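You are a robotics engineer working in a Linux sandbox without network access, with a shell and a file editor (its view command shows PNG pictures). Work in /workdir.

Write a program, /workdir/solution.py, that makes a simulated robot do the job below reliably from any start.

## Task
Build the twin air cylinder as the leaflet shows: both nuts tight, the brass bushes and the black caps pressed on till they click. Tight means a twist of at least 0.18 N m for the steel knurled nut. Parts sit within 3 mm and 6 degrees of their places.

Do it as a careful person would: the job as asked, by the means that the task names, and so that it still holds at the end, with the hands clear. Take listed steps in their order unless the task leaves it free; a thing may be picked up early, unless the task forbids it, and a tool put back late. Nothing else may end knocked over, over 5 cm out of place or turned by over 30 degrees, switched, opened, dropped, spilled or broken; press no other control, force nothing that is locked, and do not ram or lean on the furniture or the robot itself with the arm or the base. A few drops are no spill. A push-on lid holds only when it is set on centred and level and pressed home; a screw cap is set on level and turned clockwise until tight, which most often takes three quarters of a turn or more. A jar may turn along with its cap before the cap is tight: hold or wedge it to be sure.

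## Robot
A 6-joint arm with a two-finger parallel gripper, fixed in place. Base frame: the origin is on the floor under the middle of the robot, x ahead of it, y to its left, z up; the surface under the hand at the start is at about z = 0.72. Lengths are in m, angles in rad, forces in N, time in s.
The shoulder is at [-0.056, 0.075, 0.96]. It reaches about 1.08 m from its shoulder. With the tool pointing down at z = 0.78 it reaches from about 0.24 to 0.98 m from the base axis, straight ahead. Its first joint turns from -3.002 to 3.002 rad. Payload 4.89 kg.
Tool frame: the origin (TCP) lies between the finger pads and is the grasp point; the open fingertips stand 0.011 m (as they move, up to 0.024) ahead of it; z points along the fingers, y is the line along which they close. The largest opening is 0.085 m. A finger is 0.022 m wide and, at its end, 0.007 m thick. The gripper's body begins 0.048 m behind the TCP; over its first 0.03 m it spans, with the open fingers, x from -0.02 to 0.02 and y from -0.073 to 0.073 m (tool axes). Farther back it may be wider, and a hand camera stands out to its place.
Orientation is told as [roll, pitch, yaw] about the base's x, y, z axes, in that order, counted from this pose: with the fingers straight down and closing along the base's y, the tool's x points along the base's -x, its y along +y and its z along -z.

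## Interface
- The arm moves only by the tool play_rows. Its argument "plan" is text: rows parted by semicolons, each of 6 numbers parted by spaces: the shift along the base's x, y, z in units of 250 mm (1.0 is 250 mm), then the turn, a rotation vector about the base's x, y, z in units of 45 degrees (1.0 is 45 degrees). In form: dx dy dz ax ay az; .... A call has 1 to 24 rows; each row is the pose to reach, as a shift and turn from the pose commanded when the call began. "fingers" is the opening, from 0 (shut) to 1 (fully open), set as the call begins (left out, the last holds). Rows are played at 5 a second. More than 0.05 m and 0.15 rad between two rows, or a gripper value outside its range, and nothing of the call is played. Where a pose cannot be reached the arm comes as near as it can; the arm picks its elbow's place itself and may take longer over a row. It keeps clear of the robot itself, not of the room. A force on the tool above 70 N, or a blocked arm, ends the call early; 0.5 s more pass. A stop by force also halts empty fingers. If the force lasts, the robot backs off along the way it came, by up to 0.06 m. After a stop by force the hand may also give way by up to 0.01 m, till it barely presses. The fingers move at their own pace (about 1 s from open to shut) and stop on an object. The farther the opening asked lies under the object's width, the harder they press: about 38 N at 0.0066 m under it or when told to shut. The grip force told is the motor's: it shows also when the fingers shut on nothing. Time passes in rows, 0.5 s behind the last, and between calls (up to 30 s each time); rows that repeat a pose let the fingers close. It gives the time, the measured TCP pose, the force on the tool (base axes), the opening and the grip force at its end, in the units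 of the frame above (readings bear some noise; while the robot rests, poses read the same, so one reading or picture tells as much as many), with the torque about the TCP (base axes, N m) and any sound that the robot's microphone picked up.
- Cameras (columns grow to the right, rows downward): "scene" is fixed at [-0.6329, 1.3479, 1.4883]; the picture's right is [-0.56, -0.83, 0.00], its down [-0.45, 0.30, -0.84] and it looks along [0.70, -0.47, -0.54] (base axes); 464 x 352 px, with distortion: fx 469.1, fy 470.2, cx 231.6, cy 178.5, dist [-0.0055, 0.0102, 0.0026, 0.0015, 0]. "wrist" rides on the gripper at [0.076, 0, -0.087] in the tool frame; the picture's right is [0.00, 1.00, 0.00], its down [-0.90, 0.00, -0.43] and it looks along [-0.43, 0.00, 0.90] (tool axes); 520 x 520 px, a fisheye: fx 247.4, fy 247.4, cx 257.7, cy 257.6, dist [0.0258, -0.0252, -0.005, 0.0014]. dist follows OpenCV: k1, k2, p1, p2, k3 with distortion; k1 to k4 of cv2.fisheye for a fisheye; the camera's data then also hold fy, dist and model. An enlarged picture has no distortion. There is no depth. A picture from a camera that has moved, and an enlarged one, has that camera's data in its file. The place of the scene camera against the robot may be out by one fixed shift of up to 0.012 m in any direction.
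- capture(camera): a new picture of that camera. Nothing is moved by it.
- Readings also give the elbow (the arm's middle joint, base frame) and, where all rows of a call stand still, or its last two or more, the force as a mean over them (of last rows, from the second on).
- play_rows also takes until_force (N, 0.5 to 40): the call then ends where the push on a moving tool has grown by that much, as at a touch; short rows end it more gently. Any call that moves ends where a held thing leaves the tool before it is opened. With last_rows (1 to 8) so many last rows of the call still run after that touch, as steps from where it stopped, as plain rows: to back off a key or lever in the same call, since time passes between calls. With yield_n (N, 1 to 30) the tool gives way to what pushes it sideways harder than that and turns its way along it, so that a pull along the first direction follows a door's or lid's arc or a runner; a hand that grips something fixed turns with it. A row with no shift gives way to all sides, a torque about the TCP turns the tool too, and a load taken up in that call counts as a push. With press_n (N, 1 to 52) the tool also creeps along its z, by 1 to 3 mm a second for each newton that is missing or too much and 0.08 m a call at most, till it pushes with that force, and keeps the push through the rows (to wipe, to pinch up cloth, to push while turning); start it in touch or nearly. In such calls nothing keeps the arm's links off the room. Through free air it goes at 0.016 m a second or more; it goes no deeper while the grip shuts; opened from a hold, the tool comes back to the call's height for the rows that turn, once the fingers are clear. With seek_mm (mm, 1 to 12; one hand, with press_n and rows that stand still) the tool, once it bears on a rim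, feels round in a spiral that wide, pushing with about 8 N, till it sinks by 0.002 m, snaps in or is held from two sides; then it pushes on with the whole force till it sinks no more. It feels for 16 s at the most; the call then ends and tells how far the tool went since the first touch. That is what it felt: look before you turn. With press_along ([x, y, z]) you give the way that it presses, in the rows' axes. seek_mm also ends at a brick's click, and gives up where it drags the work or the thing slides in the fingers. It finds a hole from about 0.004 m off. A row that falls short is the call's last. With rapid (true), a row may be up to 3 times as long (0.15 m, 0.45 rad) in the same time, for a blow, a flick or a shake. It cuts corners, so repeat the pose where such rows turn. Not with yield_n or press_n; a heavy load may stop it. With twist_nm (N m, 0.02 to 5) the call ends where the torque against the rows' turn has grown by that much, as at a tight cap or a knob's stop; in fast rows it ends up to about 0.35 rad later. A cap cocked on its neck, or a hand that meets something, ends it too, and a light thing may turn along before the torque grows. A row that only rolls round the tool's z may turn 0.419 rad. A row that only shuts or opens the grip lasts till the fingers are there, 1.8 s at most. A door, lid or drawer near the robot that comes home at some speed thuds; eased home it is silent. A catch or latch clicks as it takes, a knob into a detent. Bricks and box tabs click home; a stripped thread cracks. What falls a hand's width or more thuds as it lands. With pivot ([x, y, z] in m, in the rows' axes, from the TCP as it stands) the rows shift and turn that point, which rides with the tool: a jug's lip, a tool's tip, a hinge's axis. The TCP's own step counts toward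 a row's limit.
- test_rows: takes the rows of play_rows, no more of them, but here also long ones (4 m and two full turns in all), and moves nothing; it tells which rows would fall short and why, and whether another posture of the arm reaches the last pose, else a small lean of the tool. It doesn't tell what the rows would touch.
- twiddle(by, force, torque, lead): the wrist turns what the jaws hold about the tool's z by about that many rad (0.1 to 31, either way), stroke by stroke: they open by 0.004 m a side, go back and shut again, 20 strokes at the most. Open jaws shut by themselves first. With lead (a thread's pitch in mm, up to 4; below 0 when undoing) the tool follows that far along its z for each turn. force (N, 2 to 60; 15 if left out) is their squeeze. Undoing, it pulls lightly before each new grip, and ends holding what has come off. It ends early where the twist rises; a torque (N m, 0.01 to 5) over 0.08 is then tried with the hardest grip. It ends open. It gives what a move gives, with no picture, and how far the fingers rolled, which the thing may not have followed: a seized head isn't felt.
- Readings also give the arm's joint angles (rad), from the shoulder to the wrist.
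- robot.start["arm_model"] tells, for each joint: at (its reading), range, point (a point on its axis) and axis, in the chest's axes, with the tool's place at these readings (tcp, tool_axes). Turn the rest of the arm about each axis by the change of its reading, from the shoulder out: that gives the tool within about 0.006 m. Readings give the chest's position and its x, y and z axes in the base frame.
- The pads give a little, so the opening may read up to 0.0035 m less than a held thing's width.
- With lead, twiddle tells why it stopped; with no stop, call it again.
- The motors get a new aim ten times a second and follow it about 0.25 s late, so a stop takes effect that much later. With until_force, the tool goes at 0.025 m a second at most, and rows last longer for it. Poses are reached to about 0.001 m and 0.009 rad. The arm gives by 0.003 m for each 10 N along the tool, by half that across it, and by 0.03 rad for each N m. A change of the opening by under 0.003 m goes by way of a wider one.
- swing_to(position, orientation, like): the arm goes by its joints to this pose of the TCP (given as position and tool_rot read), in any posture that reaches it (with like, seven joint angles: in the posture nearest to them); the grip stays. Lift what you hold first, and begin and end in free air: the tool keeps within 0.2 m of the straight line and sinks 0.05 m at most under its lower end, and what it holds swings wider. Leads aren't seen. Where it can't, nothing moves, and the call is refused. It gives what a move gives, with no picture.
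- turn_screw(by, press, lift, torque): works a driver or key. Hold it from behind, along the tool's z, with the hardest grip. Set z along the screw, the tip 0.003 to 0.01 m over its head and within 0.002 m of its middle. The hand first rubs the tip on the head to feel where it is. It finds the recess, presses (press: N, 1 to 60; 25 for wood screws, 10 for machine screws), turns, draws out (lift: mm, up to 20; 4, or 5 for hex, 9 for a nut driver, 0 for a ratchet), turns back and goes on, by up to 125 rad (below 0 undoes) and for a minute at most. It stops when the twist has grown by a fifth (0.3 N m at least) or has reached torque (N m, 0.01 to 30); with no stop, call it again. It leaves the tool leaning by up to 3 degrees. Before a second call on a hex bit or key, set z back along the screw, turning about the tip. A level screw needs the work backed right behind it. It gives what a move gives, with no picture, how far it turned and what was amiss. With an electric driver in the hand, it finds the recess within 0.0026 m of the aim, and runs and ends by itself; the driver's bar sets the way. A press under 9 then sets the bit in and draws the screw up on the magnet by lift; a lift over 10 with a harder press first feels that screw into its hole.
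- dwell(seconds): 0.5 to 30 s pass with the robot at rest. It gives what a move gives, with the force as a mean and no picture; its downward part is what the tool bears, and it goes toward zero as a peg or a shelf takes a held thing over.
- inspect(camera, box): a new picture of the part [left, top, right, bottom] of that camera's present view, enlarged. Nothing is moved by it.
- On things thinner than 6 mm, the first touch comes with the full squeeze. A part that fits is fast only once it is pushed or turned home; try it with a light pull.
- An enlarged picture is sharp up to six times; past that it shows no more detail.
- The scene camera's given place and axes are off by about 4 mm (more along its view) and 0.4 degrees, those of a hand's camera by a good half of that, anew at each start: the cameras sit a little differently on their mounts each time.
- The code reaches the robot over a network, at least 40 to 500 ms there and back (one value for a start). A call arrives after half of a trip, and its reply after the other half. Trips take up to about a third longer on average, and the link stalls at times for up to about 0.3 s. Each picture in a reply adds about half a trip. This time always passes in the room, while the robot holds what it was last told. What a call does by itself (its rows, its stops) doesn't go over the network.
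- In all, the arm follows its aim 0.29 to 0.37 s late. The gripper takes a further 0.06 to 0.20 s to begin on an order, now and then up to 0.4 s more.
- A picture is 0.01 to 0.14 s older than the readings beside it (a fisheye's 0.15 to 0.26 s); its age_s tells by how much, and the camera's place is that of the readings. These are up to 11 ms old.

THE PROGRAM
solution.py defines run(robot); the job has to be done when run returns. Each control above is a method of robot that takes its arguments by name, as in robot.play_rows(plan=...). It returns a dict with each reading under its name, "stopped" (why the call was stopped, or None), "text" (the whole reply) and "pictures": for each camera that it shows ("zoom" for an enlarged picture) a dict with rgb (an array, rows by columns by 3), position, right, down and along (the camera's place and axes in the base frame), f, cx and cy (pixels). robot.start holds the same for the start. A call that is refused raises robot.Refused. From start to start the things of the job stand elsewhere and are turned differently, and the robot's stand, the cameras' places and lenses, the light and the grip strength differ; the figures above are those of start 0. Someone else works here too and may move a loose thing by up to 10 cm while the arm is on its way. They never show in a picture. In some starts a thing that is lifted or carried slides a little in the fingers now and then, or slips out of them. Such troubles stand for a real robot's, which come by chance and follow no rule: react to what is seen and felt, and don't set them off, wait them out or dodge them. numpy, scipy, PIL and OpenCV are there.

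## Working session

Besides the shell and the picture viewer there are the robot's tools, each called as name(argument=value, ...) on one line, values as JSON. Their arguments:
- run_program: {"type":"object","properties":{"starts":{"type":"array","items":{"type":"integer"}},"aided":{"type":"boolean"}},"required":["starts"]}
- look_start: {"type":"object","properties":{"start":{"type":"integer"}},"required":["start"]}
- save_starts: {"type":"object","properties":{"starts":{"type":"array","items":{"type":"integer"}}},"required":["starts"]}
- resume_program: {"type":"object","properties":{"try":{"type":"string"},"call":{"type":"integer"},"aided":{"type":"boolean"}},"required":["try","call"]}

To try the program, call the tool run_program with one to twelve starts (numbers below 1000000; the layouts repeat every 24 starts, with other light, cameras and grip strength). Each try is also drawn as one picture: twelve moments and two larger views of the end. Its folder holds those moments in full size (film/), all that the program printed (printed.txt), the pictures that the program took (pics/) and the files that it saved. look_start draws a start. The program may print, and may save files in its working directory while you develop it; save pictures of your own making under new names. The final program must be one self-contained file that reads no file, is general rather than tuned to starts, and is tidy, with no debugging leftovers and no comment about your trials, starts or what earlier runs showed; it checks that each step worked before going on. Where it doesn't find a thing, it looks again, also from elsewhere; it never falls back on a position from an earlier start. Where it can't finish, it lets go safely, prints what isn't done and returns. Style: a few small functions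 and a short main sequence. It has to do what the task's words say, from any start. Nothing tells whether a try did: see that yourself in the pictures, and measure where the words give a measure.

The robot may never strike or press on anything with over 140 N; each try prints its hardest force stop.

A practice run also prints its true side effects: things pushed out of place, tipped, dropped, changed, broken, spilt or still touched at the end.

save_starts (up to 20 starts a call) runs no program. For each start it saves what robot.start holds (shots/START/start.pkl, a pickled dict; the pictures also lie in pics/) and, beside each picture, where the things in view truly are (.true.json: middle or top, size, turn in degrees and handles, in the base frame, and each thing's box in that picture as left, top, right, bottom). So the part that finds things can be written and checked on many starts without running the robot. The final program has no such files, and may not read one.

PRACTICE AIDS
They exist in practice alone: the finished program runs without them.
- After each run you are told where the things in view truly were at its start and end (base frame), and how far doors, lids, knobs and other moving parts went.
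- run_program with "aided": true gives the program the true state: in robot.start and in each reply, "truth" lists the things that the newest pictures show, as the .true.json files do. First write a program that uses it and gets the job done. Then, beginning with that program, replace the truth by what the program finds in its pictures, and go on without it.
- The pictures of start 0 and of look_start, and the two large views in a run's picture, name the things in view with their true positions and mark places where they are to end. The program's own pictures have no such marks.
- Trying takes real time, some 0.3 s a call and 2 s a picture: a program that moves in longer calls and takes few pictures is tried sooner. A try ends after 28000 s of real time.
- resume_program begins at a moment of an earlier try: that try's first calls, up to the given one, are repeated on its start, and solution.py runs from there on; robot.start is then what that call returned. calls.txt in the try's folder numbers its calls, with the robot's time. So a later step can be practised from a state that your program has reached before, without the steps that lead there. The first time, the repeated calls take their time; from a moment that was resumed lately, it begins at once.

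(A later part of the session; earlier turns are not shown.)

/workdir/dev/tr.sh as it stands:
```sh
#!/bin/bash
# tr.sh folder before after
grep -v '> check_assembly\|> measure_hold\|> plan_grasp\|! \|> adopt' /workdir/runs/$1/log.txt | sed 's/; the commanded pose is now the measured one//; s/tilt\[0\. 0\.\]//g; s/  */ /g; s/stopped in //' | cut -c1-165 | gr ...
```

run_program(starts=[49,50,27,28,53,30,37,38,40,43,46,47])

```text
start 49: the program ran to its end; ended at 1159 s after 583 calls; force stops 0; side effects: none; picture: runs/023_start49/film.png
truly, at the start (base frame, m): cylinder base middle [0.658, 0.58, 0.785], turned 16.0 degrees; blue cylinder head middle [0.61, 0.42, 0.73], turned -46.0 degrees; red yoke middle [0.863, 0.437, 0.726], turned -1.0 degrees; cylinder barrel middle [0.372, 0.615, 0.765], turned -179.0 degrees; piston rod middle [0.435, 0.697, 0.803], turned -45.0 degrees; white stop sleeve middle [0.293, 0.409, 0.735], turned -1.0 degrees; cylinder barrel middle [0.423, 0.529, 0.765], turned -14.0 degrees; piston rod middle [0.484, 0.647, 0.803], turned -45.0 degrees; white stop sleeve middle [0.512, 0.83, 0.735], turned 20.0 degrees; steel knurled nut middle [0.872, 0.132, 0.73], turned -51.0 degrees; brass guide bush middle [0.939, 0.311, 0.732], turned -173.0 degrees; black buffer cap middle [0.616, 0.237, 0.729], turned 84.0 degrees; steel knurled nut middle [0.705, 0.192, 0.73], turned -156.0 degrees; brass guide bush middle [0.466, 0.298, 0.732], turned -88.0 degrees; black buffer cap middle [0.633, 0.1, 0.729], turned -107.0 degrees
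truly, at the end (base frame, m): cylinder base middle [0.629, 0.586, 0.785], turned 16.0 degrees; blue cylinder head middle [0.627, 0.595, 0.831], turned 16.0 degrees; red yoke middle [0.627, 0.595, 0.876], turned 16.0 degrees; cylinder barrel middle [0.602, 0.587, 0.781], turned -134.0 degrees; cylinder barrel middle [0.652, 0.602, 0.781], turned 2.0 degrees; steel knurled nut middle [0.7, 0.615, 0.851], turned 129.0 degrees; brass guide bush middle [0.652, 0.602, 0.841], turned -172.0 degrees; black buffer cap middle [0.602, 0.588, 0.892], turned 115.0 degrees; steel knurled nut middle [0.554, 0.573, 0.851], turned 168.0 degrees; brass guide bush middle [0.602, 0.587, 0.841], turned -43.0 degrees; black buffer cap middle [0.652, 0.602, 0.892], turned -62.0 degrees; leaflet middle [0.852, 0.717, 0.853], turned -41.0 degrees
The cylinder is built.
troubles 4 calls 583 clock 1158 cpu 178

start 50: the program ran to its end; ended at 951 s after 479 calls; force stops 0; side effects: none; picture: runs/023_start50/film.png
truly, at the start (base frame, m): cylinder base middle [0.645, 0.275, 0.785], turned 135.0 degrees; blue cylinder head middle [0.87, 0.409, 0.73], turned -141.0 degrees; red yoke middle [0.917, 0.195, 0.726], turned 107.0 degrees; cylinder barrel middle [0.382, 0.675, 0.765], turned -1.0 degrees; piston rod middle [0.435, 0.697, 0.803], turned -45.0 degrees; white stop sleeve middle [0.541, 0.686, 0.735], turned 111.0 degrees; cylinder barrel middle [0.483, 0.507, 0.765], turned -7.0 degrees; piston rod middle [0.484, 0.647, 0.803], turned -45.0 degrees; white stop sleeve middle [0.636, 0.383, 0.735], turned 7.0 degrees; steel knurled nut middle [0.398, 0.548, 0.73], turned -13.0 degrees; brass guide bush middle [0.504, 0.424, 0.732], turned -69.0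 degrees; black buffer cap middle [0.533, 0.467, 0.729], turned -28.0 degrees; steel knurled nut middle [0.78, 0.436, 0.73], turned 33.0 degrees; brass guide bush middle [0.753, 0.185, 0.732], turned -55.0 degrees; black buffer cap middle [0.678, 0.056, 0.729], turned 32.0 degrees
truly, at the end (base frame, m): cylinder base middle [0.645, 0.275, 0.785], turned 135.0 degrees; blue cylinder head middle [0.638, 0.27, 0.831], turned 135.0 degrees; red yoke middle [0.639, 0.269, 0.876], turned 135.0 degrees; cylinder barrel middle [0.657, 0.251, 0.781], turned -46.0 degrees; cylinder barrel middle [0.62, 0.287, 0.781], turned -37.0 degrees; steel knurled nut middle [0.692, 0.215, 0.851], turned 108.0 degrees; brass guide bush middle [0.657, 0.251, 0.841], turned -99.0 degrees; black buffer cap middle [0.657, 0.251, 0.892], turned -43.0 degrees; steel knurled nut middle [0.585, 0.323, 0.851], turned 160.0 degrees; brass guide bush middle [0.62, 0.288, 0.841], turned 169.0 degrees; black buffer cap middle [0.62, 0.288, 0.892], turned 47.0 degrees
The cylinder is built.
troubles 0 calls 479 clock 951 cpu 118

start 27: the program ran to its end; ended at 956 s after 296 calls; force stops 0; side effects: none; picture: runs/023_start27/film.png
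truly, at the start (base frame, m): cylinder base middle [0.283, 0.644, 0.785], turned 104.0 degrees; blue cylinder head middle [0.506, 0.846, 0.73], turned -139.0 degrees; red yoke middle [0.668, 0.539, 0.726], turned 49.0 degrees; cylinder barrel middle [0.053, 0.874, 0.765], turned 119.0 degrees; piston rod middle [0.115, 0.8, 0.803], turned 0.0 degrees; white stop sleeve middle [0.278, 0.458, 0.735], turned -2.0 degrees; cylinder barrel middle [0.265, 0.837, 0.765], turned 39.0 degrees; piston rod middle [0.185, 0.8, 0.803], turned 0.0 degrees; white stop sleeve middle [0.024, 0.692, 0.735], turned 158.0 degrees; steel knurled nut middle [0.596, 0.542, 0.73], turned 125.0 degrees; brass guide bush middle [0.403, 0.64, 0.732], turned 52.0 degrees; black buffer cap middle [0.631, 0.855, 0.729], turned -98.0 degrees; steel knurled nut middle [0.39, 0.699, 0.73], turned 18.0 degrees; brass guide bush middle [0.446, 0.559, 0.732], turned -78.0 degrees; black buffer cap middle [0.545, 0.612, 0.729], turned -104.0 degrees
truly, at the end (base frame, m): cylinder base middle [0.283, 0.644, 0.785], turned 104.0 degrees; blue cylinder head middle [0.504, 0.845, 0.73], turned -136.0 degrees; red yoke middle [0.668, 0.539, 0.726], turned 49.0 degrees; cylinder barrel middle [0.268, 0.667, 0.781], turned 75.0 degrees; piston rod middle [0.28, 0.616, 0.814], turned -15.0 degrees; cylinder barrel middle [0.281, 0.616, 0.781], turned 25.0 degrees; piston rod middle [0.268, 0.667, 0.814], turned -15.0 degrees; steel knurled nut middle [0.596, 0.542, 0.73], turned 125.0 degrees; brass guide bush middle [0.403, 0.64, 0.732], turned 52.0 degrees; black buffer cap middle [0.631, 0.855, 0.729], turned -98.0 degrees; steel knurled nut middle [0.39, 0.699, 0.73], turned 18.0 degrees; brass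 guide bush middle [0.446, 0.559, 0.732], turned -78.0 degrees; black buffer cap middle [0.545, 0.612, 0.729], turned -104.0 degrees; leaflet middle [0.359, 1.116, 0.853], turned -2.0 degrees
Stopped: the head is not where it should be.
Not done: head, nut, nut, bush, bush, yoke, cap, cap, tightening the nuts.
troubles 16 calls 296 clock 956 cpu 456

start 28: the program ran to its end; ended at 966 s after 530 calls; force stops 0; side effects: none; picture: runs/023_start28/film.png
truly, at the start (base frame, m): cylinder base middle [0.746, 0.488, 0.785], turned -122.0 degrees; blue cylinder head middle [0.604, 0.23, 0.73], turned -47.0 degrees; red yoke middle [0.901, 0.183, 0.726], turned 27.0 degrees; cylinder barrel middle [0.516, 0.46, 0.765], turned 86.0 degrees; piston rod middle [0.541, 0.661, 0.803], turned -45.0 degrees; white stop sleeve middle [0.435, 0.777, 0.735], turned -158.0 degrees; cylinder barrel middle [0.301, 0.615, 0.765], turned -159.0 degrees; piston rod middle [0.59, 0.612, 0.803], turned -45.0 degrees; white stop sleeve middle [0.665, 0.629, 0.735], turned 82.0 degrees; steel knurled nut middle [0.909, 0.437, 0.73], turned 165.0 degrees; brass guide bush middle [0.917, 0.096, 0.732], turned -95.0 degrees; black buffer cap middle [0.863, 0.28, 0.729], turned -38.0 degrees; steel knurled nut middle [0.694, 0.066, 0.73], turned 146.0 degrees; brass guide bush middle [0.781, 0.383, 0.732], turned -86.0 degrees; black buffer cap middle [0.917, 0.346, 0.729], turned -100.0 degrees
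truly, at the end (base frame, m): cylinder base middle [0.705, 0.482, 0.785], turned -123.0 degrees; blue cylinder head middle [0.713, 0.478, 0.831], turned 57.0 degrees; red yoke middle [0.713, 0.477, 0.876], turned 58.0 degrees; cylinder barrel middle [0.727, 0.499, 0.781], turned 97.0 degrees; cylinder barrel middle [0.699, 0.455, 0.781], turned -132.0 degrees; steel knurled nut middle [0.672, 0.413, 0.851], turned 176.0 degrees; brass guide bush middle [0.727, 0.499, 0.841], turned -53.0 degrees; black buffer cap middle [0.727, 0.499, 0.892], turned -26.0 degrees; steel knurled nut middle [0.754, 0.541, 0.851], turned 7.0 degrees; brass guide bush middle [0.699, 0.456, 0.841], turned -44.0 degrees; black buffer cap middle [0.699, 0.455, 0.892], turned -87.0 degrees; leaflet middle [0.95, 0.596, 0.853], turned -43.0 degrees
The cylinder is built.
troubles 0 calls 530 clock 966 cpu 126

start 53: the program ran to its end; ended at 703 s after 325 calls; force stops 0; side effects: none; picture: runs/023_start53/film.png
truly, at the start (base frame, m): cylinder base middle [0.691, 0.29, 0.785], turned -39.0 degrees; blue cylinder head middle [1.039, 0.346, 0.73], turned -112.0 degrees; red yoke middle [0.923, 0.209, 0.726], turned -41.0 degrees; cylinder barrel middle [0.433, 0.659, 0.765], turned -110.0 degrees; piston rod middle [0.647, 0.697, 0.803], turned -45.0 degrees; white stop sleeve middle [0.604, 0.528, 0.735], turned -163.0 degrees; cylinder barrel middle [0.783, 0.36, 0.765], turned 39.0 degrees; piston rod middle [0.696, 0.647, 0.803], turned -45.0 degrees; white stop sleeve middle [0.833, 0.593, 0.735], turned 12.0 degrees; steel knurled nut middle [0.721, 0.474, 0.73], turned 162.0 degrees; brass guide bush middle [0.777, 0.549, 0.732], turned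 159.0 degrees; black buffer cap middle [0.899, 0.008, 0.729], turned -95.0 degrees; steel knurled nut middle [0.786, 0.161, 0.73], turned -71.0 degrees; brass guide bush middle [0.831, 0.295, 0.732], turned -170.0 degrees; black buffer cap middle [0.82, 0.122, 0.729], turned -69.0 degrees
truly, at the end (base frame, m): cylinder base middle [0.691, 0.29, 0.785], turned -39.0 degrees; blue cylinder head middle [1.039, 0.346, 0.73], turned -112.0 degrees; red yoke middle [0.923, 0.209, 0.726], turned -41.0 degrees; cylinder barrel middle [0.677, 0.313, 0.781], turned -133.0 degrees; piston rod middle [0.647, 0.697, 0.803], turned -45.0 degrees; white stop sleeve middle [0.604, 0.528, 0.735], turned -163.0 degrees; cylinder barrel middle [0.717, 0.28, 0.781], turned 58.0 degrees; piston rod middle [0.717, 0.28, 0.814], turned -67.0 degrees; white stop sleeve middle [0.833, 0.593, 0.735], turned 12.0 degrees; steel knurled nut middle [0.721, 0.474, 0.73], turned 162.0 degrees; black buffer cap middle [0.899, 0.008, 0.729], turned -95.0 degrees; steel knurled nut middle [0.786, 0.161, 0.73], turned -71.0 degrees; brass guide bush middle [0.831, 0.295, 0.732], turned -170.0 degrees; black buffer cap middle [0.82, 0.122, 0.729], turned -69.0 degrees
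Stopped: not found: piston rod.
Not done: piston rod, piston rod, sleeve, sleeve, head, nut, nut, bush, bush, yoke, cap, cap, tightening the nuts.
troubles 3 calls 325 clock 703 cpu 274

start 30: the program ran to its end; ended at 827 s after 485 calls; force stops 0; side effects: none; picture: runs/023_start30/film.png
truly, at the start (base frame, m): cylinder base middle [0.628, 0.036, 0.785], turned 139.0 degrees; blue cylinder head middle [0.92, 0.009, 0.73], turned -33.0 degrees; red yoke middle [0.879, 0.218, 0.726], turned 12.0 degrees; cylinder barrel middle [0.385, 0.509, 0.765], turned 103.0 degrees; piston rod middle [0.576, 0.414, 0.803], turned -45.0 degrees; white stop sleeve middle [0.439, 0.449, 0.735], turned -130.0 degrees; cylinder barrel middle [0.743, 0.101, 0.765], turned -117.0 degrees; piston rod middle [0.626, 0.364, 0.803], turned -45.0 degrees; white stop sleeve middle [0.491, 0.096, 0.735], turned 88.0 degrees; steel knurled nut middle [0.81, 0.12, 0.73], turned 129.0 degrees; brass guide bush middle [0.646, 0.24, 0.732], turned 149.0 degrees; black buffer cap middle [0.798, 0.173, 0.729], turned -155.0 degrees; steel knurled nut middle [0.854, 0.333, 0.73], turned 117.0 degrees; brass guide bush middle [0.55, 0.161, 0.732], turned 20.0 degrees; black buffer cap middle [0.902, 0.139, 0.729], turned 94.0 degrees
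truly, at the end (base frame, m): cylinder base middle [0.628, 0.036, 0.785], turned 139.0 degrees; blue cylinder head middle [0.623, 0.029, 0.831], turned -40.0 degrees; red yoke middle [0.623, 0.029, 0.876], turned -40.0 degrees; steel knurled nut middle [0.68, -0.021, 0.851], turned -119.0 degrees; black buffer cap middle [0.642, 0.012, 0.892], turned -176.0 degrees; steel knurled nut middle [0.565, 0.078, 0.851], turned -180.0 degrees; brass guide bush middle [0.603, 0.045, 0.841], turned 9.0 degrees; black buffer cap middle [0.603, 0.045, 0.892], turned 84.0 degrees
The cylinder is built.
troubles 1 calls 485 clock 827 cpu 111

start 37: the program ran to its end; ended at 932 s after 526 calls; force stops 0; side effects: none; picture: runs/023_start37/film.png
truly, at the start (base frame, m): cylinder base middle [0.557, 0.489, 0.785], turned 147.0 degrees; blue cylinder head middle [0.704, 0.639, 0.73], turned 179.0 degrees; red yoke middle [0.488, 0.296, 0.726], turned -77.0 degrees; cylinder barrel middle [0.369, 0.858, 0.765], turned 78.0 degrees; piston rod middle [0.47, 0.732, 0.803], turned -45.0 degrees; white stop sleeve middle [0.443, 0.598, 0.735], turned 108.0 degrees; cylinder barrel middle [0.61, 0.797, 0.765], turned -97.0 degrees; piston rod middle [0.519, 0.683, 0.803], turned -45.0 degrees; white stop sleeve middle [0.387, 0.681, 0.735], turned -34.0 degrees; steel knurled nut middle [0.74, 0.4, 0.73], turned 85.0 degrees; brass guide bush middle [0.619, 0.367, 0.732], turned 131.0 degrees; black buffer cap middle [0.658, 0.262, 0.729], turned 135.0 degrees; steel knurled nut middle [0.679, 0.35, 0.73], turned 6.0 degrees; brass guide bush middle [0.754, 0.486, 0.732], turned -51.0 degrees; black buffer cap middle [0.785, 0.303, 0.729], turned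 30.0 degrees
truly, at the end (base frame, m): cylinder base middle [0.558, 0.492, 0.785], turned 147.0 degrees; blue cylinder head middle [0.553, 0.485, 0.831], turned 147.0 degrees; red yoke middle [0.553, 0.485, 0.876], turned -33.0 degrees; cylinder barrel middle [0.574, 0.47, 0.781], turned 90.0 degrees; cylinder barrel middle [0.531, 0.499, 0.781], turned -54.0 degrees; steel knurled nut middle [0.617, 0.443, 0.851], turned 158.0 degrees; brass guide bush middle [0.575, 0.471, 0.841], turned 174.0 degrees; black buffer cap middle [0.575, 0.471, 0.892], turned 162.0 degrees; steel knurled nut middle [0.489, 0.525, 0.852], turned 157.0 degrees; brass guide bush middle [0.531, 0.499, 0.841], turned -38.0 degrees; black buffer cap middle [0.531, 0.499, 0.892], turned 42.0 degrees
The cylinder is built.
troubles 0 calls 526 clock 932 cpu 125

start 38: the program ran to its end; ended at 997 s after 576 calls; force stops 0; side effects: none; picture: runs/023_start38/film.png
truly, at the start (base frame, m): cylinder base middle [0.457, 0.51, 0.785], turned 121.0 degrees; blue cylinder head middle [0.973, 0.442, 0.73], turned -100.0 degrees; red yoke middle [1.029, 0.264, 0.726], turned -81.0 degrees; cylinder barrel middle [0.398, 0.791, 0.765], turned 161.0 degrees; piston rod middle [0.541, 0.732, 0.803], turned -45.0 degrees; white stop sleeve middle [0.469, 0.811, 0.735], turned 49.0 degrees; cylinder barrel middle [0.722, 0.629, 0.765], turned -21.0 degrees; piston rod middle [0.59, 0.682, 0.803], turned -45.0 degrees; white stop sleeve middle [0.395, 0.647, 0.735], turned -146.0 degrees; steel knurled nut middle [0.578, 0.56, 0.73], turned 56.0 degrees; brass guide bush middle [0.686, 0.206, 0.732], turned 64.0 degrees; black buffer cap middle [0.697, 0.554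, 0.729], turned 111.0 degrees; steel knurled nut middle [0.76, 0.583, 0.73], turned 121.0 degrees; brass guide bush middle [0.744, 0.376, 0.732], turned 0.0 degrees; black buffer cap middle [0.659, 0.498, 0.729], turned 71.0 degrees
truly, at the end (base frame, m): cylinder base middle [0.457, 0.51, 0.785], turned 120.0 degrees; blue cylinder head middle [0.45, 0.505, 0.831], turned -60.0 degrees; red yoke middle [0.45, 0.506, 0.876], turned -59.0 degrees; cylinder barrel middle [0.462, 0.483, 0.781], turned 146.0 degrees; steel knurled nut middle [0.488, 0.44, 0.851], turned -123.0 degrees; black buffer cap middle [0.436, 0.528, 0.892], turned 111.0 degrees; steel knurled nut middle [0.411, 0.571, 0.851], turned -9.0 degrees; brass guide bush middle [0.463, 0.483, 0.841], turned 16.0 degrees; black buffer cap middle [0.463, 0.483, 0.892], turned 87.0 degrees
The cylinder is built.
troubles 1 calls 576 clock 997 cpu 144

start 40: the program ran to its end; ended at 1013 s after 501 calls; force stops 0; side effects: none; picture: runs/023_start40/film.png
truly, at the start (base frame, m): cylinder base middle [0.754, 0.413, 0.785], turned -107.0 degrees; blue cylinder head middle [0.817, 0.162, 0.73], turned -16.0 degrees; red yoke middle [0.902, 0.348, 0.726], turned -153.0 degrees; cylinder barrel middle [0.384, 0.685, 0.765], turned 79.0 degrees; piston rod middle [0.506, 0.555, 0.803], turned -45.0 degrees; white stop sleeve middle [0.582, 0.435, 0.735], turned 87.0 degrees; cylinder barrel middle [0.679, 0.552, 0.765], turned 77.0 degrees; piston rod middle [0.555, 0.506, 0.803], turned -45.0 degrees; white stop sleeve middle [0.639, 0.297, 0.735], turned 86.0 degrees; steel knurled nut middle [0.636, 0.221, 0.73], turned 161.0 degrees; brass guide bush middle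 [0.607, 0.151, 0.732], turned 64.0 degrees; black buffer cap middle [0.848, 0.278, 0.729], turned 62.0 degrees; steel knurled nut middle [0.88, 0.002, 0.73], turned -28.0 degrees; brass guide bush middle [0.483, 0.279, 0.732], turned -175.0 degrees; black buffer cap middle [0.907, 0.261, 0.729], turned 173.0 degrees
truly, at the end (base frame, m): cylinder base middle [0.754, 0.413, 0.785], turned -108.0 degrees; blue cylinder head middle [0.763, 0.41, 0.831], turned 73.0 degrees; red yoke middle [0.763, 0.41, 0.876], turned -107.0 degrees; cylinder barrel middle [0.77, 0.435, 0.781], turned 47.0 degrees; cylinder barrel middle [0.755, 0.385, 0.781], turned 59.0 degrees; steel knurled nut middle [0.785, 0.483, 0.851], turned -117.0 degrees; brass guide bush middle [0.755, 0.386, 0.841], turned 77.0 degrees; black buffer cap middle [0.771, 0.435, 0.892], turned 75.0 degrees; steel knurled nut middle [0.74, 0.338, 0.851], turned -33.0 degrees; brass guide bush middle [0.771, 0.435, 0.841], turned -177.0 degrees; black buffer cap middle [0.755, 0.386, 0.892], turned -175.0 degrees; leaflet middle [0.884, 0.609, 0.853], turned -48.0 degrees
The cylinder is built.
troubles 0 calls 501 clock 1013 cpu 110

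start 43: the program ran to its end; ended at 887 s after 536 calls; force stops 0; side effects: none; picture: runs/023_start43/film.png
truly, at the start (base frame, m): cylinder base middle [0.296, 0.611, 0.785], turned 38.0 degrees; blue cylinder head middle [0.599, 0.597, 0.73], turned -44.0 degrees; red yoke middle [0.342, 0.468, 0.726], turned 67.0 degrees; cylinder barrel middle [0.033, 0.859, 0.765], turned 123.0 degrees; piston rod middle [0.293, 0.838, 0.803], turned -45.0 degrees; white stop sleeve middle [0.276, 0.719, 0.735], turned -162.0 degrees; cylinder barrel middle [0.195, 0.733, 0.765], turned -146.0 degrees; piston rod middle [0.343, 0.788, 0.803], turned -45.0 degrees; white stop sleeve middle [0.437, 0.682, 0.735], turned -73.0 degrees; steel knurled nut middle [0.564, 0.479, 0.73], turned -84.0 degrees; brass guide bush middle [0.622, 0.408, 0.732], turned -50.0 degrees; black buffer cap middle [0.489, 0.494, 0.729], turned -143.0 degrees; steel knurled nut middle [0.82, 0.379, 0.73], turned -168.0 degrees; brass guide bush middle [0.42, 0.216, 0.732], turned 110.0 degrees; black buffer cap middle [0.543, 0.167, 0.729], turned 54.0 degrees
truly, at the end (base frame, m): cylinder base middle [0.296, 0.611, 0.785], turned 38.0 degrees; blue cylinder head middle [0.29, 0.618, 0.831], turned 38.0 degrees; red yoke middle [0.29, 0.618, 0.876], turned 39.0 degrees; steel knurled nut middle [0.23, 0.571, 0.851], turned -48.0 degrees; black buffer cap middle [0.27, 0.602, 0.892], turned -120.0 degrees; steel knurled nut middle [0.35, 0.665, 0.851], turned 144.0 degrees; black buffer cap middle [0.311, 0.634, 0.892], turned 107.0 degrees; leaflet middle [0.615, 0.885, 0.853], turned -58.0 degrees
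The cylinder is built.
troubles 1 calls 536 clock 887 cpu 120

start 46: the program ran to its end; ended at 1074 s after 545 calls; force stops 0; side effects: none; picture: runs/023_start46/film.png
truly, at the start (base frame, m): cylinder base middle [0.595, 0.527, 0.785], turned -17.0 degrees; blue cylinder head middle [0.664, 0.732, 0.73], turned 141.0 degrees; red yoke middle [0.598, 0.215, 0.726], turned -77.0 degrees; cylinder barrel middle [0.326, 0.541, 0.765], turned 30.0 degrees; piston rod middle [0.47, 0.803, 0.803], turned -45.0 degrees; white stop sleeve middle [0.32, 0.746, 0.735], turned -143.0 degrees; cylinder barrel middle [0.413, 0.753, 0.765], turned 61.0 degrees; piston rod middle [0.52, 0.753, 0.803], turned -45.0 degrees; white stop sleeve middle [0.538, 0.665, 0.735], turned -58.0 degrees; steel knurled nut middle [0.718, 0.563, 0.73], turned -41.0 degrees; brass guide bush middle [0.428, 0.599, 0.732], turned -21.0 degrees; black buffer cap middle [0.838, 0.572, 0.729], turned -75.0 degrees; steel knurled nut middle [0.617, 0.313, 0.73], turned -9.0 degrees; brass guide bush middle [0.669, 0.277, 0.732], turned 74.0 degrees; black buffer cap middle [0.759, 0.388, 0.729], turned 121.0 degrees
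truly, at the end (base frame, m): cylinder base middle [0.595, 0.527, 0.785], turned -18.0 degrees; blue cylinder head middle [0.597, 0.535, 0.831], turned 162.0 degrees; red yoke middle [0.598, 0.535, 0.876], turned -18.0 degrees; cylinder barrel middle [0.573, 0.543, 0.781], turned 27.0 degrees; cylinder barrel middle [0.623, 0.527, 0.781], turned 103.0 degrees; steel knurled nut middle [0.525, 0.559, 0.851], turned 147.0 degrees; brass guide bush middle [0.622, 0.527, 0.841], turned -24.0 degrees; black buffer cap middle [0.573, 0.544, 0.892], turned -108.0 degrees; steel knurled nut middle [0.67, 0.512, 0.851], turned -140.0 degrees; brass guide bush middle [0.573, 0.543, 0.841], turned 101.0 degrees; black buffer cap middle [0.622, 0.527, 0.892], turned 133.0 degrees; leaflet middle [0.848, 0.837, 0.853], turned -55.0 degrees
The cylinder is built.
troubles 0 calls 545 clock 1074 cpu 131

start 47: the program ran to its end; ended at 1003 s after 510 calls; force stops 0; side effects: none; picture: runs/023_start47/film.png
truly, at the start (base frame, m): cylinder base middle [0.744, -0.121, 0.785], turned 89.0 degrees; blue cylinder head middle [0.546, 0.022, 0.73], turned 95.0 degrees; red yoke middle [0.605, 0.181, 0.726], turned 91.0 degrees; cylinder barrel middle [0.915, -0.163, 0.765], turned -52.0 degrees; piston rod middle [0.65, -0.335, 0.803], turned 90.0 degrees; white stop sleeve middle [0.87, -0.105, 0.735], turned 177.0 degrees; cylinder barrel middle [0.493, -0.353, 0.765], turned -137.0 degrees; piston rod middle [0.65, -0.265, 0.803], turned 90.0 degrees; white stop sleeve middle [0.762, -0.316, 0.735], turned 81.0 degrees; steel knurled nut middle [0.687, 0.253, 0.73], turned 1.0 degrees; brass guide bush middle [0.612, -0.11, 0.732], turned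 -79.0 degrees; black buffer cap middle [0.607, -0.059, 0.729], turned -164.0 degrees; steel knurled nut middle [0.67, 0.016, 0.73], turned -150.0 degrees; brass guide bush middle [0.694, 0.377, 0.732], turned 33.0 degrees; black buffer cap middle [0.77, 0.309, 0.729], turned -26.0 degrees; leaflet middle [0.376, 0.007, 0.853], turned 95.0 degrees
truly, at the end (base frame, m): cylinder base middle [0.745, -0.121, 0.785], turned 89.0 degrees; blue cylinder head middle [0.737, -0.121, 0.831], turned 89.0 degrees; red yoke middle [0.605, 0.181, 0.726], turned 91.0 degrees; cylinder barrel middle [0.736, -0.147, 0.781], turned -50.0 degrees; piston rod middle [0.737, -0.147, 0.814], turned 104.0 degrees; cylinder barrel middle [0.737, -0.095, 0.781], turned -123.0 degrees; piston rod middle [0.737, -0.095, 0.814], turned 104.0 degrees; steel knurled nut middle [0.735, -0.197, 0.851], turned -18.0 degrees; brass guide bush middle [0.618, -0.112, 0.732], turned -88.0 degrees; black buffer cap middle [0.607, -0.059, 0.729], turned -164.0 degrees; steel knurled nut middle [0.738, -0.045, 0.851], turned -9.0 degrees; brass guide bush middle [0.736, -0.147, 0.841], turned -13.0 degrees; black buffer cap middle [0.77, 0.309, 0.729], turned -26.0 degrees
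Stopped: not found: bush.
Not done: bush, yoke, cap, cap.
troubles 5 calls 510 clock 1003 cpu 237
```

```bash
cd /workdir; for d in runs/023_*; do echo "== $d" $(grep -h FIRM $d/log.txt | sed 's/.*FIRM//' | tr '\n' ';'); grep -h TROUBLE $d/log.txt | sed 's/; the comm.*//' | cut -c1-100; done;  dev/tr.sh 023_start53 7 3 | head -50
```

```text
== runs/023_start27
#122 t236  TROUBLE the sleeve is not where it should be
#157 t306  TROUBLE the sleeve is not in the fingers
#171 t334  TROUBLE the sleeve is not in the fingers
#185 t362  TROUBLE the sleeve is not in the fingers
#201 t398  TROUBLE stopped in row 16: the held thing left the tool
#216 t430  TROUBLE stopped in row 3: the held thing left the tool
#224 t473  TROUBLE the head is not where it should be
#231 t515  TROUBLE the head is not where it should be
#238 t564  TROUBLE the head is not where it should be
#245 t614  TROUBLE the head is not where it should be
#252 t666  TROUBLE the head is not where it should be
#259 t711  TROUBLE the head is not where it should be
#266 t758  TROUBLE the head is not where it should be
#273 t808  TROUBLE the head is not where it should be
#280 t854  TROUBLE the head is not where it should be
#287 t903  TROUBLE the head is not where it should be
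== runs/023_start28 0.34 in 9; 0.39 in 4; 0.35 in 8;
== runs/023_start30 0.33 in 8; 0.33 in 5; 0.40 in 4;
#373 t642  TROUBLE the bush is not where it should be
== runs/023_start37 0.25 in 20; 0.32 in 20; 0.35 in 19;
== runs/023_start38 0.35 in 11; 0.33 in 7; 0.39 in 7;
#440 t759  TROUBLE stopped in row 11: the held thing left the tool
== runs/023_start40 0.29 in 20; 0.27 in 20; 0.25 in 20;
== runs/023_start43 0.30 in 20; 0.33 in 9; 0.25 in 20;
#189 t343  TROUBLE the nut is not where it should be
== runs/023_start46 0.32 in 20; 0.32 in 20; 0.30 in 20;
== runs/023_start47 0.30 in 20; 0.33 in 10; 0.33 in 4;
#43 t90  TROUBLE the barrel is not in the fingers
#44 t91  TROUBLE stopped in row 1: the held thing left the tool
#60 t132  TROUBLE the barrel is not in the fingers
#61 t133  TROUBLE stopped in row 1: the held thing left the tool
#442 t815  TROUBLE stopped in row 7: the held thing left the tool
== runs/023_start49 0.31 in 20; 0.34 in 13; 0.29 in 20;
#110 t238  TROUBLE the piston rod is not where it should be
#294 t646  TROUBLE stopped in row 1: the held thing left the tool
#303 t674  TROUBLE the nut cannot be grasped where it seems to be
#305 t686  TROUBLE there is no clear way for the arm
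== runs/023_start50 0.34 in 10; 0.35 in 3; 0.34 in 11;
== runs/023_start53
#50 t128  TROUBLE the barrel stopped 2.8 mm over its seat
#116 t322  TROUBLE the piston rod stopped 46.0 mm over its seat
#139 t396  TROUBLE the piston rod is not where it should be
#44 t89 > sink barrel-26 16
#45 t91 . play 3 {'press_n': 6} [714.5 283.2 828.9] j1.41 F [0.02, 0.02, -1.58] Tz -0.02 w29.6 
#46 t92 . play 2 {'press_n': 6} [714.7 283.1 828.5] j1.41 F [-0.84, 0.04, 4.84] Tz 0.01 w29.6 
#47 t109 . play 2 {'press_n': 8, 'seek_mm': 2} [715.3 283.5 827.4] j1.39 F [0.95, -1.43, 6.77] Tz 0.04 w29.6 
#48 t110 . play 2 {'press_n': 6} [715.5 283.4 827.4] j1.40 F [1.06, -1.58, 5.17] Tz -0.04 w29.6 
#49 t127 . play 2 {'press_n': 8, 'seek_mm': 2} [715.4 283.8 827.1] j1.41 F [0.71, -1.35, 6.76] Tz 0.0 w29.4 
#50 t128 . play 2 {'press_n': 6} [715.4 283.9 827.1] j1.41 F [-0.05, -2.02, 5.46] Tz 0.02 w29.4 
#50 t128 TROUBLE the barrel stopped 2.8 mm over its seat
#50 t128 > recover
#51 t132 . play 18 [714.1 284.5 991.9] j1.41 F [0.2, 0.1, -0.8] Tz -0.02 w29.4 
#51 t132 > search
--
#110 t294 . play 21 {'press_n': 6} [731.2 270.2 915.7] j0.85 F [-0.29, -0.16, 3.69] Tz 0.01 w12.1 
#111 t299 . play 21 {'press_n': 6} [731.6 270. 914.8] j0.85 F [-0.13, -0.05, 4.07] Tz -0.03 w12.1 
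#112 t304 . play 20 {'press_n': 6} [731.8 270.4 913.9] j0.85 F [-0.25, -0.3, 3.88] Tz 0.02 w12.1 
#113 t309 . play 20 {'press_n': 6} [731.9 270. 911.7] j0.85 F [-0.39, -0.32, 3.81] Tz -0.02 w12.1 
#114 t313 . play 19 {'press_n': 6} [731.8 270.4 910.3] j0.85 F [-0.38, -0.2, 3.88] Tz -0.01 w12.1 
#115 t318 . play 18 {'press_n': 6} [731.8 270.3 909.4] j0.85 F [-0.36, -0.13, 3.79] Tz 0.0 w12.1 
#116 t322 . play 18 {'press_n': 6} [731.5 270.1 908.7] j0.85 F [-0.37, -0.16, 4.03] Tz 0.0 w12.1 
#116 t322 TROUBLE the piston rod stopped 46.0 mm over its seat
#116 t322 > recover
#117 t325 . play 12 [ 731.1 270.2 1030.9] j0.85 F [-0.1, 0.0, -1.7] Tz -0.01 w12.1 
#117 t325 > search
--
#135 t390 . play 1 {'fingers': 0.247} [736.1 271.7 866.1] j0.84 F [0.09, -0.02, -0.3] Tz -0.01 w21.1 
#136 t392 . play 5 [736.2 272.5 924.2] j0.84 F [-0.2, 0.2, 1.0] Tz -0.03 w21.1 
#136 t392 > look_on_guide piston rod-26
#137 t395 . play 11 [741. 256.3 929.3] j0.96 F [-0.5, 0.2, -0.4] Tz -0.02 w21.1 
#138 t396 . play 1 [741. 256.3 929.4] j0.96 F [0.1, 0.18, 0.0] Tz 0.0 w21.1 
#139 t396 see look_on_guide piston rod 0.60 [717.5 281.7 735.6] yaw141.6 d [0.9 1. 2.6] f045
#139 t396 see look_on_guide piston rod 0.68 [717.7 281.8 735.5] yaw141.6 d [ 1.1 1.1 -4.5] f046
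#139 t396 TROUBLE the piston rod is not where it should be
#139 t396 > recover
#140 t403 . play 1 {'fingers': 0.319} [741. 256.4 929.4] j0.96 F [0.09, 0.13, 0.11] Tz 0.0 w27.1 
#141 t404 . play 1 [740.9 256.4 931.7] j0.96 F [-0.5, 0.8, -0.2] Tz 0.06 w27.1 
```

```bash
cd /workdir && cat > dev/lg.sh <<'E'
#!/bin/bash
# lg.sh folder from to
sed 's/; the commanded pose is now the measured one//; s/tilt\[-\?0\. *-\?0\.\]//g; s/  */ /g; s/stopped in //' /workdir/runs/$1/log.txt | awk -F'[# ]' -v a=$2 -v b=$3 '$2>=a && $2<=b' | grep -v '> check_assembly\|> measure_hold\|> plan_grasp\|! \|> adopt' | sed "s/'//g; s/yaw-\?0\.0//; s/ t[0-9]* / /; s/ Tz \S*//" | cut -c1-${4:-140}
E
chmod +x dev/lg.sh; dev/lg.sh 023_start53 26 110 | grep -v "play 3 \[\|swin" | head -110
```

```text
#26 see calibrate base 0.88 [692. 297.8 721.8] yaw140.8 d [1.2 1.5 1.8] 
#27 . play 15 {fingers: 1.0} [703.5 237.6 910. ] j-0.05 F [0.0, -0.12, 0.09] w85.1 
#28 see calibrate base 0.89 [694.7 301. 722. ] yaw140.9 d [3.8 4.7 2. ] 
#29 . play 13 {fingers: 1.0} [644.7 342.4 930.3] j1.21 F [0.27, -0.04, 0.1] w85.1 
#30 see calibrate base 0.91 [698.8 301. 721.8] yaw140.9 d [7.9 4.7 1.8] 
#31 . play 12 {fingers: 1.0} [690.5 296.7 909.2] j1.94 F [0.16, -0.11, 0.03] w85.1 
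#32 see calibrate base 0.65 [701. 297.4 723.2] yaw141.2 d [10.1 1.1 3.2] 
#32 see calibrate rack 0.93 [670.1 674.6 717.1] yaw135.9 d [2.5 5.8 0. ] 
#32 see calibrate barrel 0.78 [780.1 359.6 717.1]  d [ 3. -0.6 0. ] 
#32 see calibrate barrel 0.69 [432.3 657. 717.1]  d [3.7 0.9 0. ] 
#32 see calibrate piston rod 0.86 [694.6 649.6 722.1] yaw134.9 d [1.4 5.6 0. ] 
#32 see calibrate piston rod 0.78 [644.3 698.5 722.1] yaw134.9 d [0.6 4.6 0. ] 
#32 see calibrate sleeve 0.85 [830.4 596.1 717.1]  d [2.1 4.4 0. ] 
#32 see calibrate sleeve 0.84 [602.1 527. 717.1]  d [ 4.2 -0.2 0. ] 
#32 see calibrate head 0.91 [1038.2 350.2 717.1] yaw69.1 d [3.7 4.8 0. ] 
#32 see calibrate nut 0.84 [783.7 160.4 717.1]  d [ 3. -3.4 0. ] 
#32 see calibrate nut 0.86 [720.7 475.1 717.1]  d [4.1 2.6 0. ] 
#32 see calibrate bush 0.93 [830. 295.7 717.1]  d [4.1 0.9 0. ] 
#32 see calibrate bush 0.87 [775.5 550.8 717.1]  d [2.8 3.3 0. ] 
#32 see calibrate yoke 0.96 [923.3 211.5 717.1] yaw140.4 d [5.5 2.9 0. ] 
#32 see calibrate cap 0.96 [899.2 9.9 717.1]  d [4.9 0.2 0. ] 
#32 see calibrate cap 0.95 [818.1 121.5 717.1]  d [ 3.5 -2.3 0. ] 
#32 == STEP bring_base_near cpu36
#32 > bring_base_near
#32 == STEP fit barrel cpu36
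#32 > fit barrel-26
#32 > pick_up barrel-26
#32 grasp [780.1 359.6 804.4]  open44 via None
#33 . play 7 {fingers: 0.518} [778.7 359.4 851.8] j1.87 F [0.52, 0.52, 0.13] w44.4 
#34 see pick_up barrel 0.70 [784.8 360.3 717.1]  d [4.6 0.7 0. ] f017
#37 . play 7 {until_force: 7} [785. 360.3 804.3] j1.87 F [0.2, -0.3, -0.3] w44.4 
#38 . play 1 {fingers: 0.0} [784.9 360.3 804.5] j1.87 F [-0.7, 0.0, 0.34] w29.6 
#38 grasp [780.1 359.6 804.4]  open44 via None
#39 . play 4 [784.5 359.7 851.7] j1.87 F [0.8, 0.7, -1.3] w29.6 
#39 > line_up barrel-26 16
#40 . play 10 [716.2 279.6 863.1] j1.41 F [-0.4, -0.6, -1.0] w29.6 
#41 see check_assembly base 0.74 [697.6 297.2 717.1] yaw141.7 d [2. 1. 0.] f018
#42 see measure_hold barrel 0.52 [717.9 279.7 775.3] tilt[-6. -0.] yaw-68.2 d [ 1.4 0.2 -0.4] f019
#42 see measure_hold barrel 0.52 [718. 279.6 775. ] tilt[0. 1.] yaw-68.2 d [ 0. -0.1 -0.3] f020
#42 see measure_hold barrel 0.57 [719.3 275.7 771.9] tilt[ 6. 18.] yaw-68.2 d [ 1.4 -3.9 -3.1] f021
#42 hold [ 4.2 1.1 -91.2] tilt[-9. 16.] yaw0.2
#43 . play 2 [714.7 283.4 841.7] j1.41 F [0.1, -0.1, -1.6] w29.6 
#44 > sink barrel-26 16
#45 . play 3 {press_n: 6} [714.5 283.2 828.9] j1.41 F [0.02, 0.02, -1.58] w29.6 
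#46 . play 2 {press_n: 6} [714.7 283.1 828.5] j1.41 F [-0.84, 0.04, 4.84] w29.6 
#47 . play 2 {press_n: 8, seek_mm: 2} [715.3 283.5 827.4] j1.39 F [0.95, -1.43, 6.77] w29.6 
#48 . play 2 {press_n: 6} [715.5 283.4 827.4] j1.40 F [1.06, -1.58, 5.17] w29.6 
#49 . play 2 {press_n: 8, seek_mm: 2} [715.4 283.8 827.1] j1.41 F [0.71, -1.35, 6.76] w29.4 
#50 . play 2 {press_n: 6} [715.4 283.9 827.1] j1.41 F [-0.05, -2.02, 5.46] w29.4 
#50 TROUBLE the barrel stopped 2.8 mm over its seat
#50 > recover
#51 . play 18 [714.1 284.5 991.9] j1.41 F [0.2, 0.1, -0.8] w29.4 
#51 > search
#51 > fit barrel-26
#51 > line_up barrel-26 16
#52 . play 8 [713.1 284. 864. ] j1.41 F [0.2, -0.1, -0.7] w29.4 
#53 see check_assembly base 0.75 [697.6 297. 717.1] yaw141.7 d [ 0. -0.2 0. ] f022
#54 see measure_hold barrel 0.91 [716.5 285.1 777.1] tilt[ -5. -13.] yaw-68.2 d [-0.3 3.2 4.3] f023
#54 hold [ 1.1 2.1 -87. ] tilt[-0. 7.] yaw0.2
#56 > sink barrel-26 16
#57 . play 3 {press_n: 6} [714.9 280.9 824.6] j1.41 F [0.49, 0.03, -0.83] w29.4 
#58 . play 2 {press_n: 6} [715.2 280.9 819.9] j1.41 F [0.38, -0.45, -1.07] w29.4 
#59 . play 2 {press_n: 6} [715.5 281. 819.3] j1.41 F [-0.44, -0.08, 4.66] w29.4 
#59 > let_go 140
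#60 . play 1 {fingers: 0.459} [715.4 281. 819.3] j1.41 F [-0.04, -0.15, -0.15] w39.1 
#61 . play 5 [714.6 281.1 880.3] j1.41 F [0.6, 0.3, -1.1] w39.1 
#61 > look_on_guide barrel-26
#62 . play 1 [714.6 281.1 880.3] j1.41 F [0.31, -0.19, 0.03] w39.1 
#63 see look_on_guide barrel 0.75 [718.8 280.6 731.6] yaw141.7 d [ 0.8 -0.3 -1.5] f024
#63 see look_on_guide barrel 0.74 [718.8 280.6 731.6] yaw141.7 d [ 0.8 -0.3 -5.5] f025
#63 see look_on_guide barrel 0.62 [718. 281.5 733.5] yaw141.7 d [ 0. 0.6 -7.5] f026
#63 == STEP fit barrel cpu45
#63 > fit barrel+26
#63 > pick_up barrel+26
#63 grasp [432.3 657. 804.4]  open44 via None
#64 . play 16 {fingers: 0.518} [430.8 657.1 847.7] j1.41 F [-0.6, -0.3, 0.8] w44.0 
#65 see pick_up barrel 0.63 [434. 661. 717.1]  d [1.7 4. 0. ] f027
#68 . play 7 {until_force: 7} [433.8 660.9 804.7] j1.41 F [0.8, -0.3, 0.2] w44.0 
#69 . play 1 {fingers: 0.0} [433.8 660.9 804.3] j1.41 F [-0.21, -0.23, -0.06] w29.6 
#69 grasp [432.3 657. 804.4]  open44 via None
#70 . play 4 [433.9 661.3 852.4] j1.41 F [-0.6, 0.4, -1.0] w29.6 
#70 > line_up barrel+26 16
#71 . play 21 [676.9 312.8 863.6] j1.21 F [0.1, 0.0, -1.0] w29.6 
#72 see check_assembly base 0.71 [698.2 297.9 717.1] yaw141.7 d [0.6 0.9 0. ] f028
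#73 see measure_hold barrel 0.47 [678.4 313.2 776.4] tilt[-6. -3.] yaw-53.1 d [1.4 0.7 0.1] f029
#73 see measure_hold barrel 0.51 [670.3 322.3 781.3] tilt[ 56. -71.] yaw-53.1 d [-6.6 9.8 4.9] f030
#73 see measure_hold barrel 0.56 [678.4 313.2 776.4] tilt[-3. 5.] yaw-53.1 d [ 8.1 -9.1 -4.9] f031
#73 hold [ 0.2 1.6 -87.2] tilt[-2. -0.] yaw0.2
#74 . play 2 [676.9 312.8 836.9] j1.21 F [0.1, -0.1, -1.2] w29.6 
#76 > sink barrel+26 16
#77 . play 4 {press_n: 6} [676.9 313.3 823.7] j1.21 F [0.03, 0.08, -1.12] w29.6 
#78 . play 2 {press_n: 6} [677. 313.6 820.2] j1.21 F [-0.72, 0.5, -0.31] w29.6 
#79 . play 2 {press_n: 6} [677. 313.6 820.2] j1.21 F [-1.08, -0.2, 3.79] w29.6 
#79 > let_go 140
#80 . play 1 {fingers: 0.459} [677. 313.6 820.2] j1.21 F [-0.1, 0.11, 0.0] w38.9 
#81 . play 5 [676.4 313.7 882.9] j1.21 F [0.7, 0.3, -0.3] w38.9 
#81 > look_on_guide barrel+26
#82 . play 1 [676.5 313.7 882.7] j1.21 F [-0.03, 0.18, 0.1] w38.9 
#83 see look_on_guide barrel 0.75 [678.9 313.6 731.6] yaw141.7 d [ 1.1 -0.5 -1.5] f032
#83 see look_on_guide barrel 0.74 [678.9 313.6 731.6] yaw141.7 d [ 1.1 -0.5 -5.5] f033
#83 == STEP fit piston rod cpu52
#83 > fit piston rod-26
#83 > pick_up piston rod-26
#83 grasp [693.4 649.9 855. ] tilt[ 96. -26.] yaw-15.0 open26 via None
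#84 . play 12 {fingers: 0.306} [692.6 648.9 922.2] j0.93 F [-0.51, 0.28, 0.62] w25.9 
#85 see pick_up piston rod 0.64 [697.1 649.2 722.1] yaw134.9 d [ 2.5 -0.4 0. ] f034
#88 . play 12 {until_force: 7} [695.8 649.2 855. ] j0.93 F [0.1, -0.3, -0.1] w25.9 
#89 . play 1 {fingers: 0.0} [695.7 649. 855.1] j0.93 F [-0.25, -0.51, 0.07] w12.1 
#89 grasp [693.4 649.9 855. ] tilt[ 96. -26.] yaw-15.0 open26 via None
#90 . play 6 [695.7 649.5 924.5] j0.93 F [0.0, -1.0, -1.6] w12.1 
```

```bash
cd /workdir && cat dev/rp.py; for d in runs/02[03]_* runs/01[89]_*; do echo -n "${d#runs/} "; grep -m1 "see check_assembly" $d/log.txt | sed 's/.*base \(\S*\) \[ *\S* *\S* *\([0-9.]*\).*/\1 z\2/' | tr '\n' ' '; grep " hold " $d/log.txt | sed 's/.*hold \[ *\S* *\(\S*\).*/\1/' | sort -n | awk '{a[NR]=$1} END{printf "holdy %s | ", a[int(NR/2)+1]}'; grep "see calibrate base" $d/log.txt | awk '{printf "%s ",$6}'; echo; done
```

```text
exec(open('/workdir/dev/idt.py').read().split("if __name__")[0])
class FakeRobot:
    def __init__(s,start): s.start=start
def things_of(b): return [b.leaflet,b.base,b.rack,*b.parts]
def bench_at(run,call):
    start,states=pickle.load(open(f'/workdir/runs/{run}/state.pkl','rb'))
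    b=Bench(FakeRobot(start)); d,a,T,h=pickle.loads(states[max(c for c in states if c<=call)]); vars(b).update(d); vars(b.arm).update(a)
    for t,v in zip(things_of(b),T): vars(t).update(v)
    b.held=None if h is None else things_of(b)[h]
    b.told=Bench(FakeRobot(start)).arm.mount
    return b
def view_at(b,run,call,opening=86):
    v=load('/workdir/runs/'+run,call); tool=v.pose@inv(b.told)
    return View(v.picture,tool@b.arm.mount,[(hand_shape(opening),tool)])
def draw(v,things,size=780,others=()):
    im=np.ascontiguousarray(v.picture['rgb']); k=size/im.shape[0]; im=cv2.resize(im,None,fx=k,fy=k,interpolation=cv2.INTER_CUBIC)
    for t,c in zip(things,[(255,0,0),(0,120,255),(0,200,0),(255,0,255)]*9):
        P=v.edges(t,others)[0]
        if len(P):
            for u in v.project(apply(t.pose,P)): cv2.circle(im,tuple(np.int32(((u+.5)*k-.5)*8)),7,c,-1,cv2.LINE_AA,3)
    return im
020_start10 0.90 z720. holdy -0. | 0.93 0.94 0.94 0.96 0.94 
020_start11 0.88 z719.1 holdy 0.2 | 0.94 0.95 0.93 0.93 0.93 
020_start15 0.81 z719.8 holdy 0.1 | 0.92 0.92 0.92 0.91 0.86 
020_start18 0.84 z720. holdy 0.1 | 0.92 0.90 0.88 0.95 0.88 
020_start21 0.82 z720. holdy 0. | 0.93 0.92 0.89 0.93 0.90 
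020_start24 0.86 z720.2 holdy 0. | 0.93 0.91 0.92 0.89 0.88 
020_start36 0.88 z720. holdy -0.1 | 0.95 0.91 0.95 0.90 0.91 
020_start41 0.86 z719.6 holdy -0.2 | 0.90 0.91 0.94 0.96 0.90 
020_start44 0.82 z719.8 holdy 0.2 | 0.88 0.87 0.88 0.90 0.88 
020_start7 0.88 z719.2 holdy -0.1 | 0.92 0.94 0.92 0.93 0.87 
020_start8 0.78 z719.9 holdy 0.1 | 0.86 0.86 0.80 0.84 0.88 
020_start9 0.84 z719.6 holdy 0. | 0.95 0.90 0.88 0.89 0.88 
023_start27 0.83 z734.4 holdy -0. | 0.78 0.82 0.86 0.86 0.66 
023_start28 0.80 z720.1 holdy 0.2 | 0.91 0.87 0.92 0.92 0.87 
023_start30 0.85 z720.6 holdy 0.1 | 0.90 0.91 0.92 0.90 0.93 
023_start37 0.82 z719.3 holdy 0.1 | 0.88 0.79 0.83 0.89 0.85 
023_start38 0.82 z719.7 holdy 0. | 0.88 0.91 0.83 0.92 0.92 
023_start40 0.88 z719.9 holdy 0.2 | 0.89 0.90 0.89 0.93 0.92 
023_start43 0.81 z719.9 holdy 0.1 | 0.93 0.92 0.88 0.92 0.93 
023_start46 0.82 z719.6 holdy -0. | 0.91 0.91 0.89 0.89 0.94 
023_start47 0.80 z720.1 holdy 0. | 0.88 0.87 0.91 0.89 0.87 
023_start49 0.74 z719.3 holdy 0.1 | 0.81 0.73 0.78 0.88 0.85 
023_start50 0.83 z719.5 holdy -0. | 0.91 0.96 0.96 0.93 0.93 
023_start53 0.74 z717.1 holdy 1.6 | 0.82 0.88 0.89 0.91 0.65 
018_start25 0.81 z719.9 holdy 0.4 | 0.90 0.86 0.83 0.95 0.92 
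018_start26 0.94 z719.5 holdy -0.2 | 0.91 0.96 0.94 0.92 0.91 
018_start29 0.84 z719.3 holdy 0.1 | 0.83 0.81 0.85 0.89 0.79 
018_start31 0.82 z720.4 holdy -0. | 0.90 0.91 0.88 0.90 0.84 
018_start32 0.87 z719.9 holdy -0.1 | 0.94 0.93 0.90 0.91 0.87 
018_start33 0.79 z720.1 holdy -0.1 | 0.93 0.91 0.91 0.90 0.89 
019_start25 0.89 z719.8 holdy 0.1 | 0.90 0.85 0.86 0.95 0.93 
019_start26 0.81 z719.2 holdy -0.1 | 0.90 0.96 0.92 0.91 0.92 
019_start31 0.85 z720.1 holdy 0.1 | 0.90 0.91 0.88 0.90 0.91 
019_start33 0.87 z720.3 holdy -0. | 0.94 0.91 0.92 0.90 0.90 
019_start34 0.89 z719.5 holdy 0.1 | 0.94 0.94 0.93 0.95 0.94 
019_start35 0.82 z719.7 holdy -0. | 0.90 0.90 0.87 0.91 0.86 
019_start39 0.81 z719.8 holdy 0.1 | 0.94 0.87 0.90 0.83 0.85 
019_start42 0.81 z720.1 holdy -0.1 | 0.88 0.87 0.85 0.90 0.80 
```

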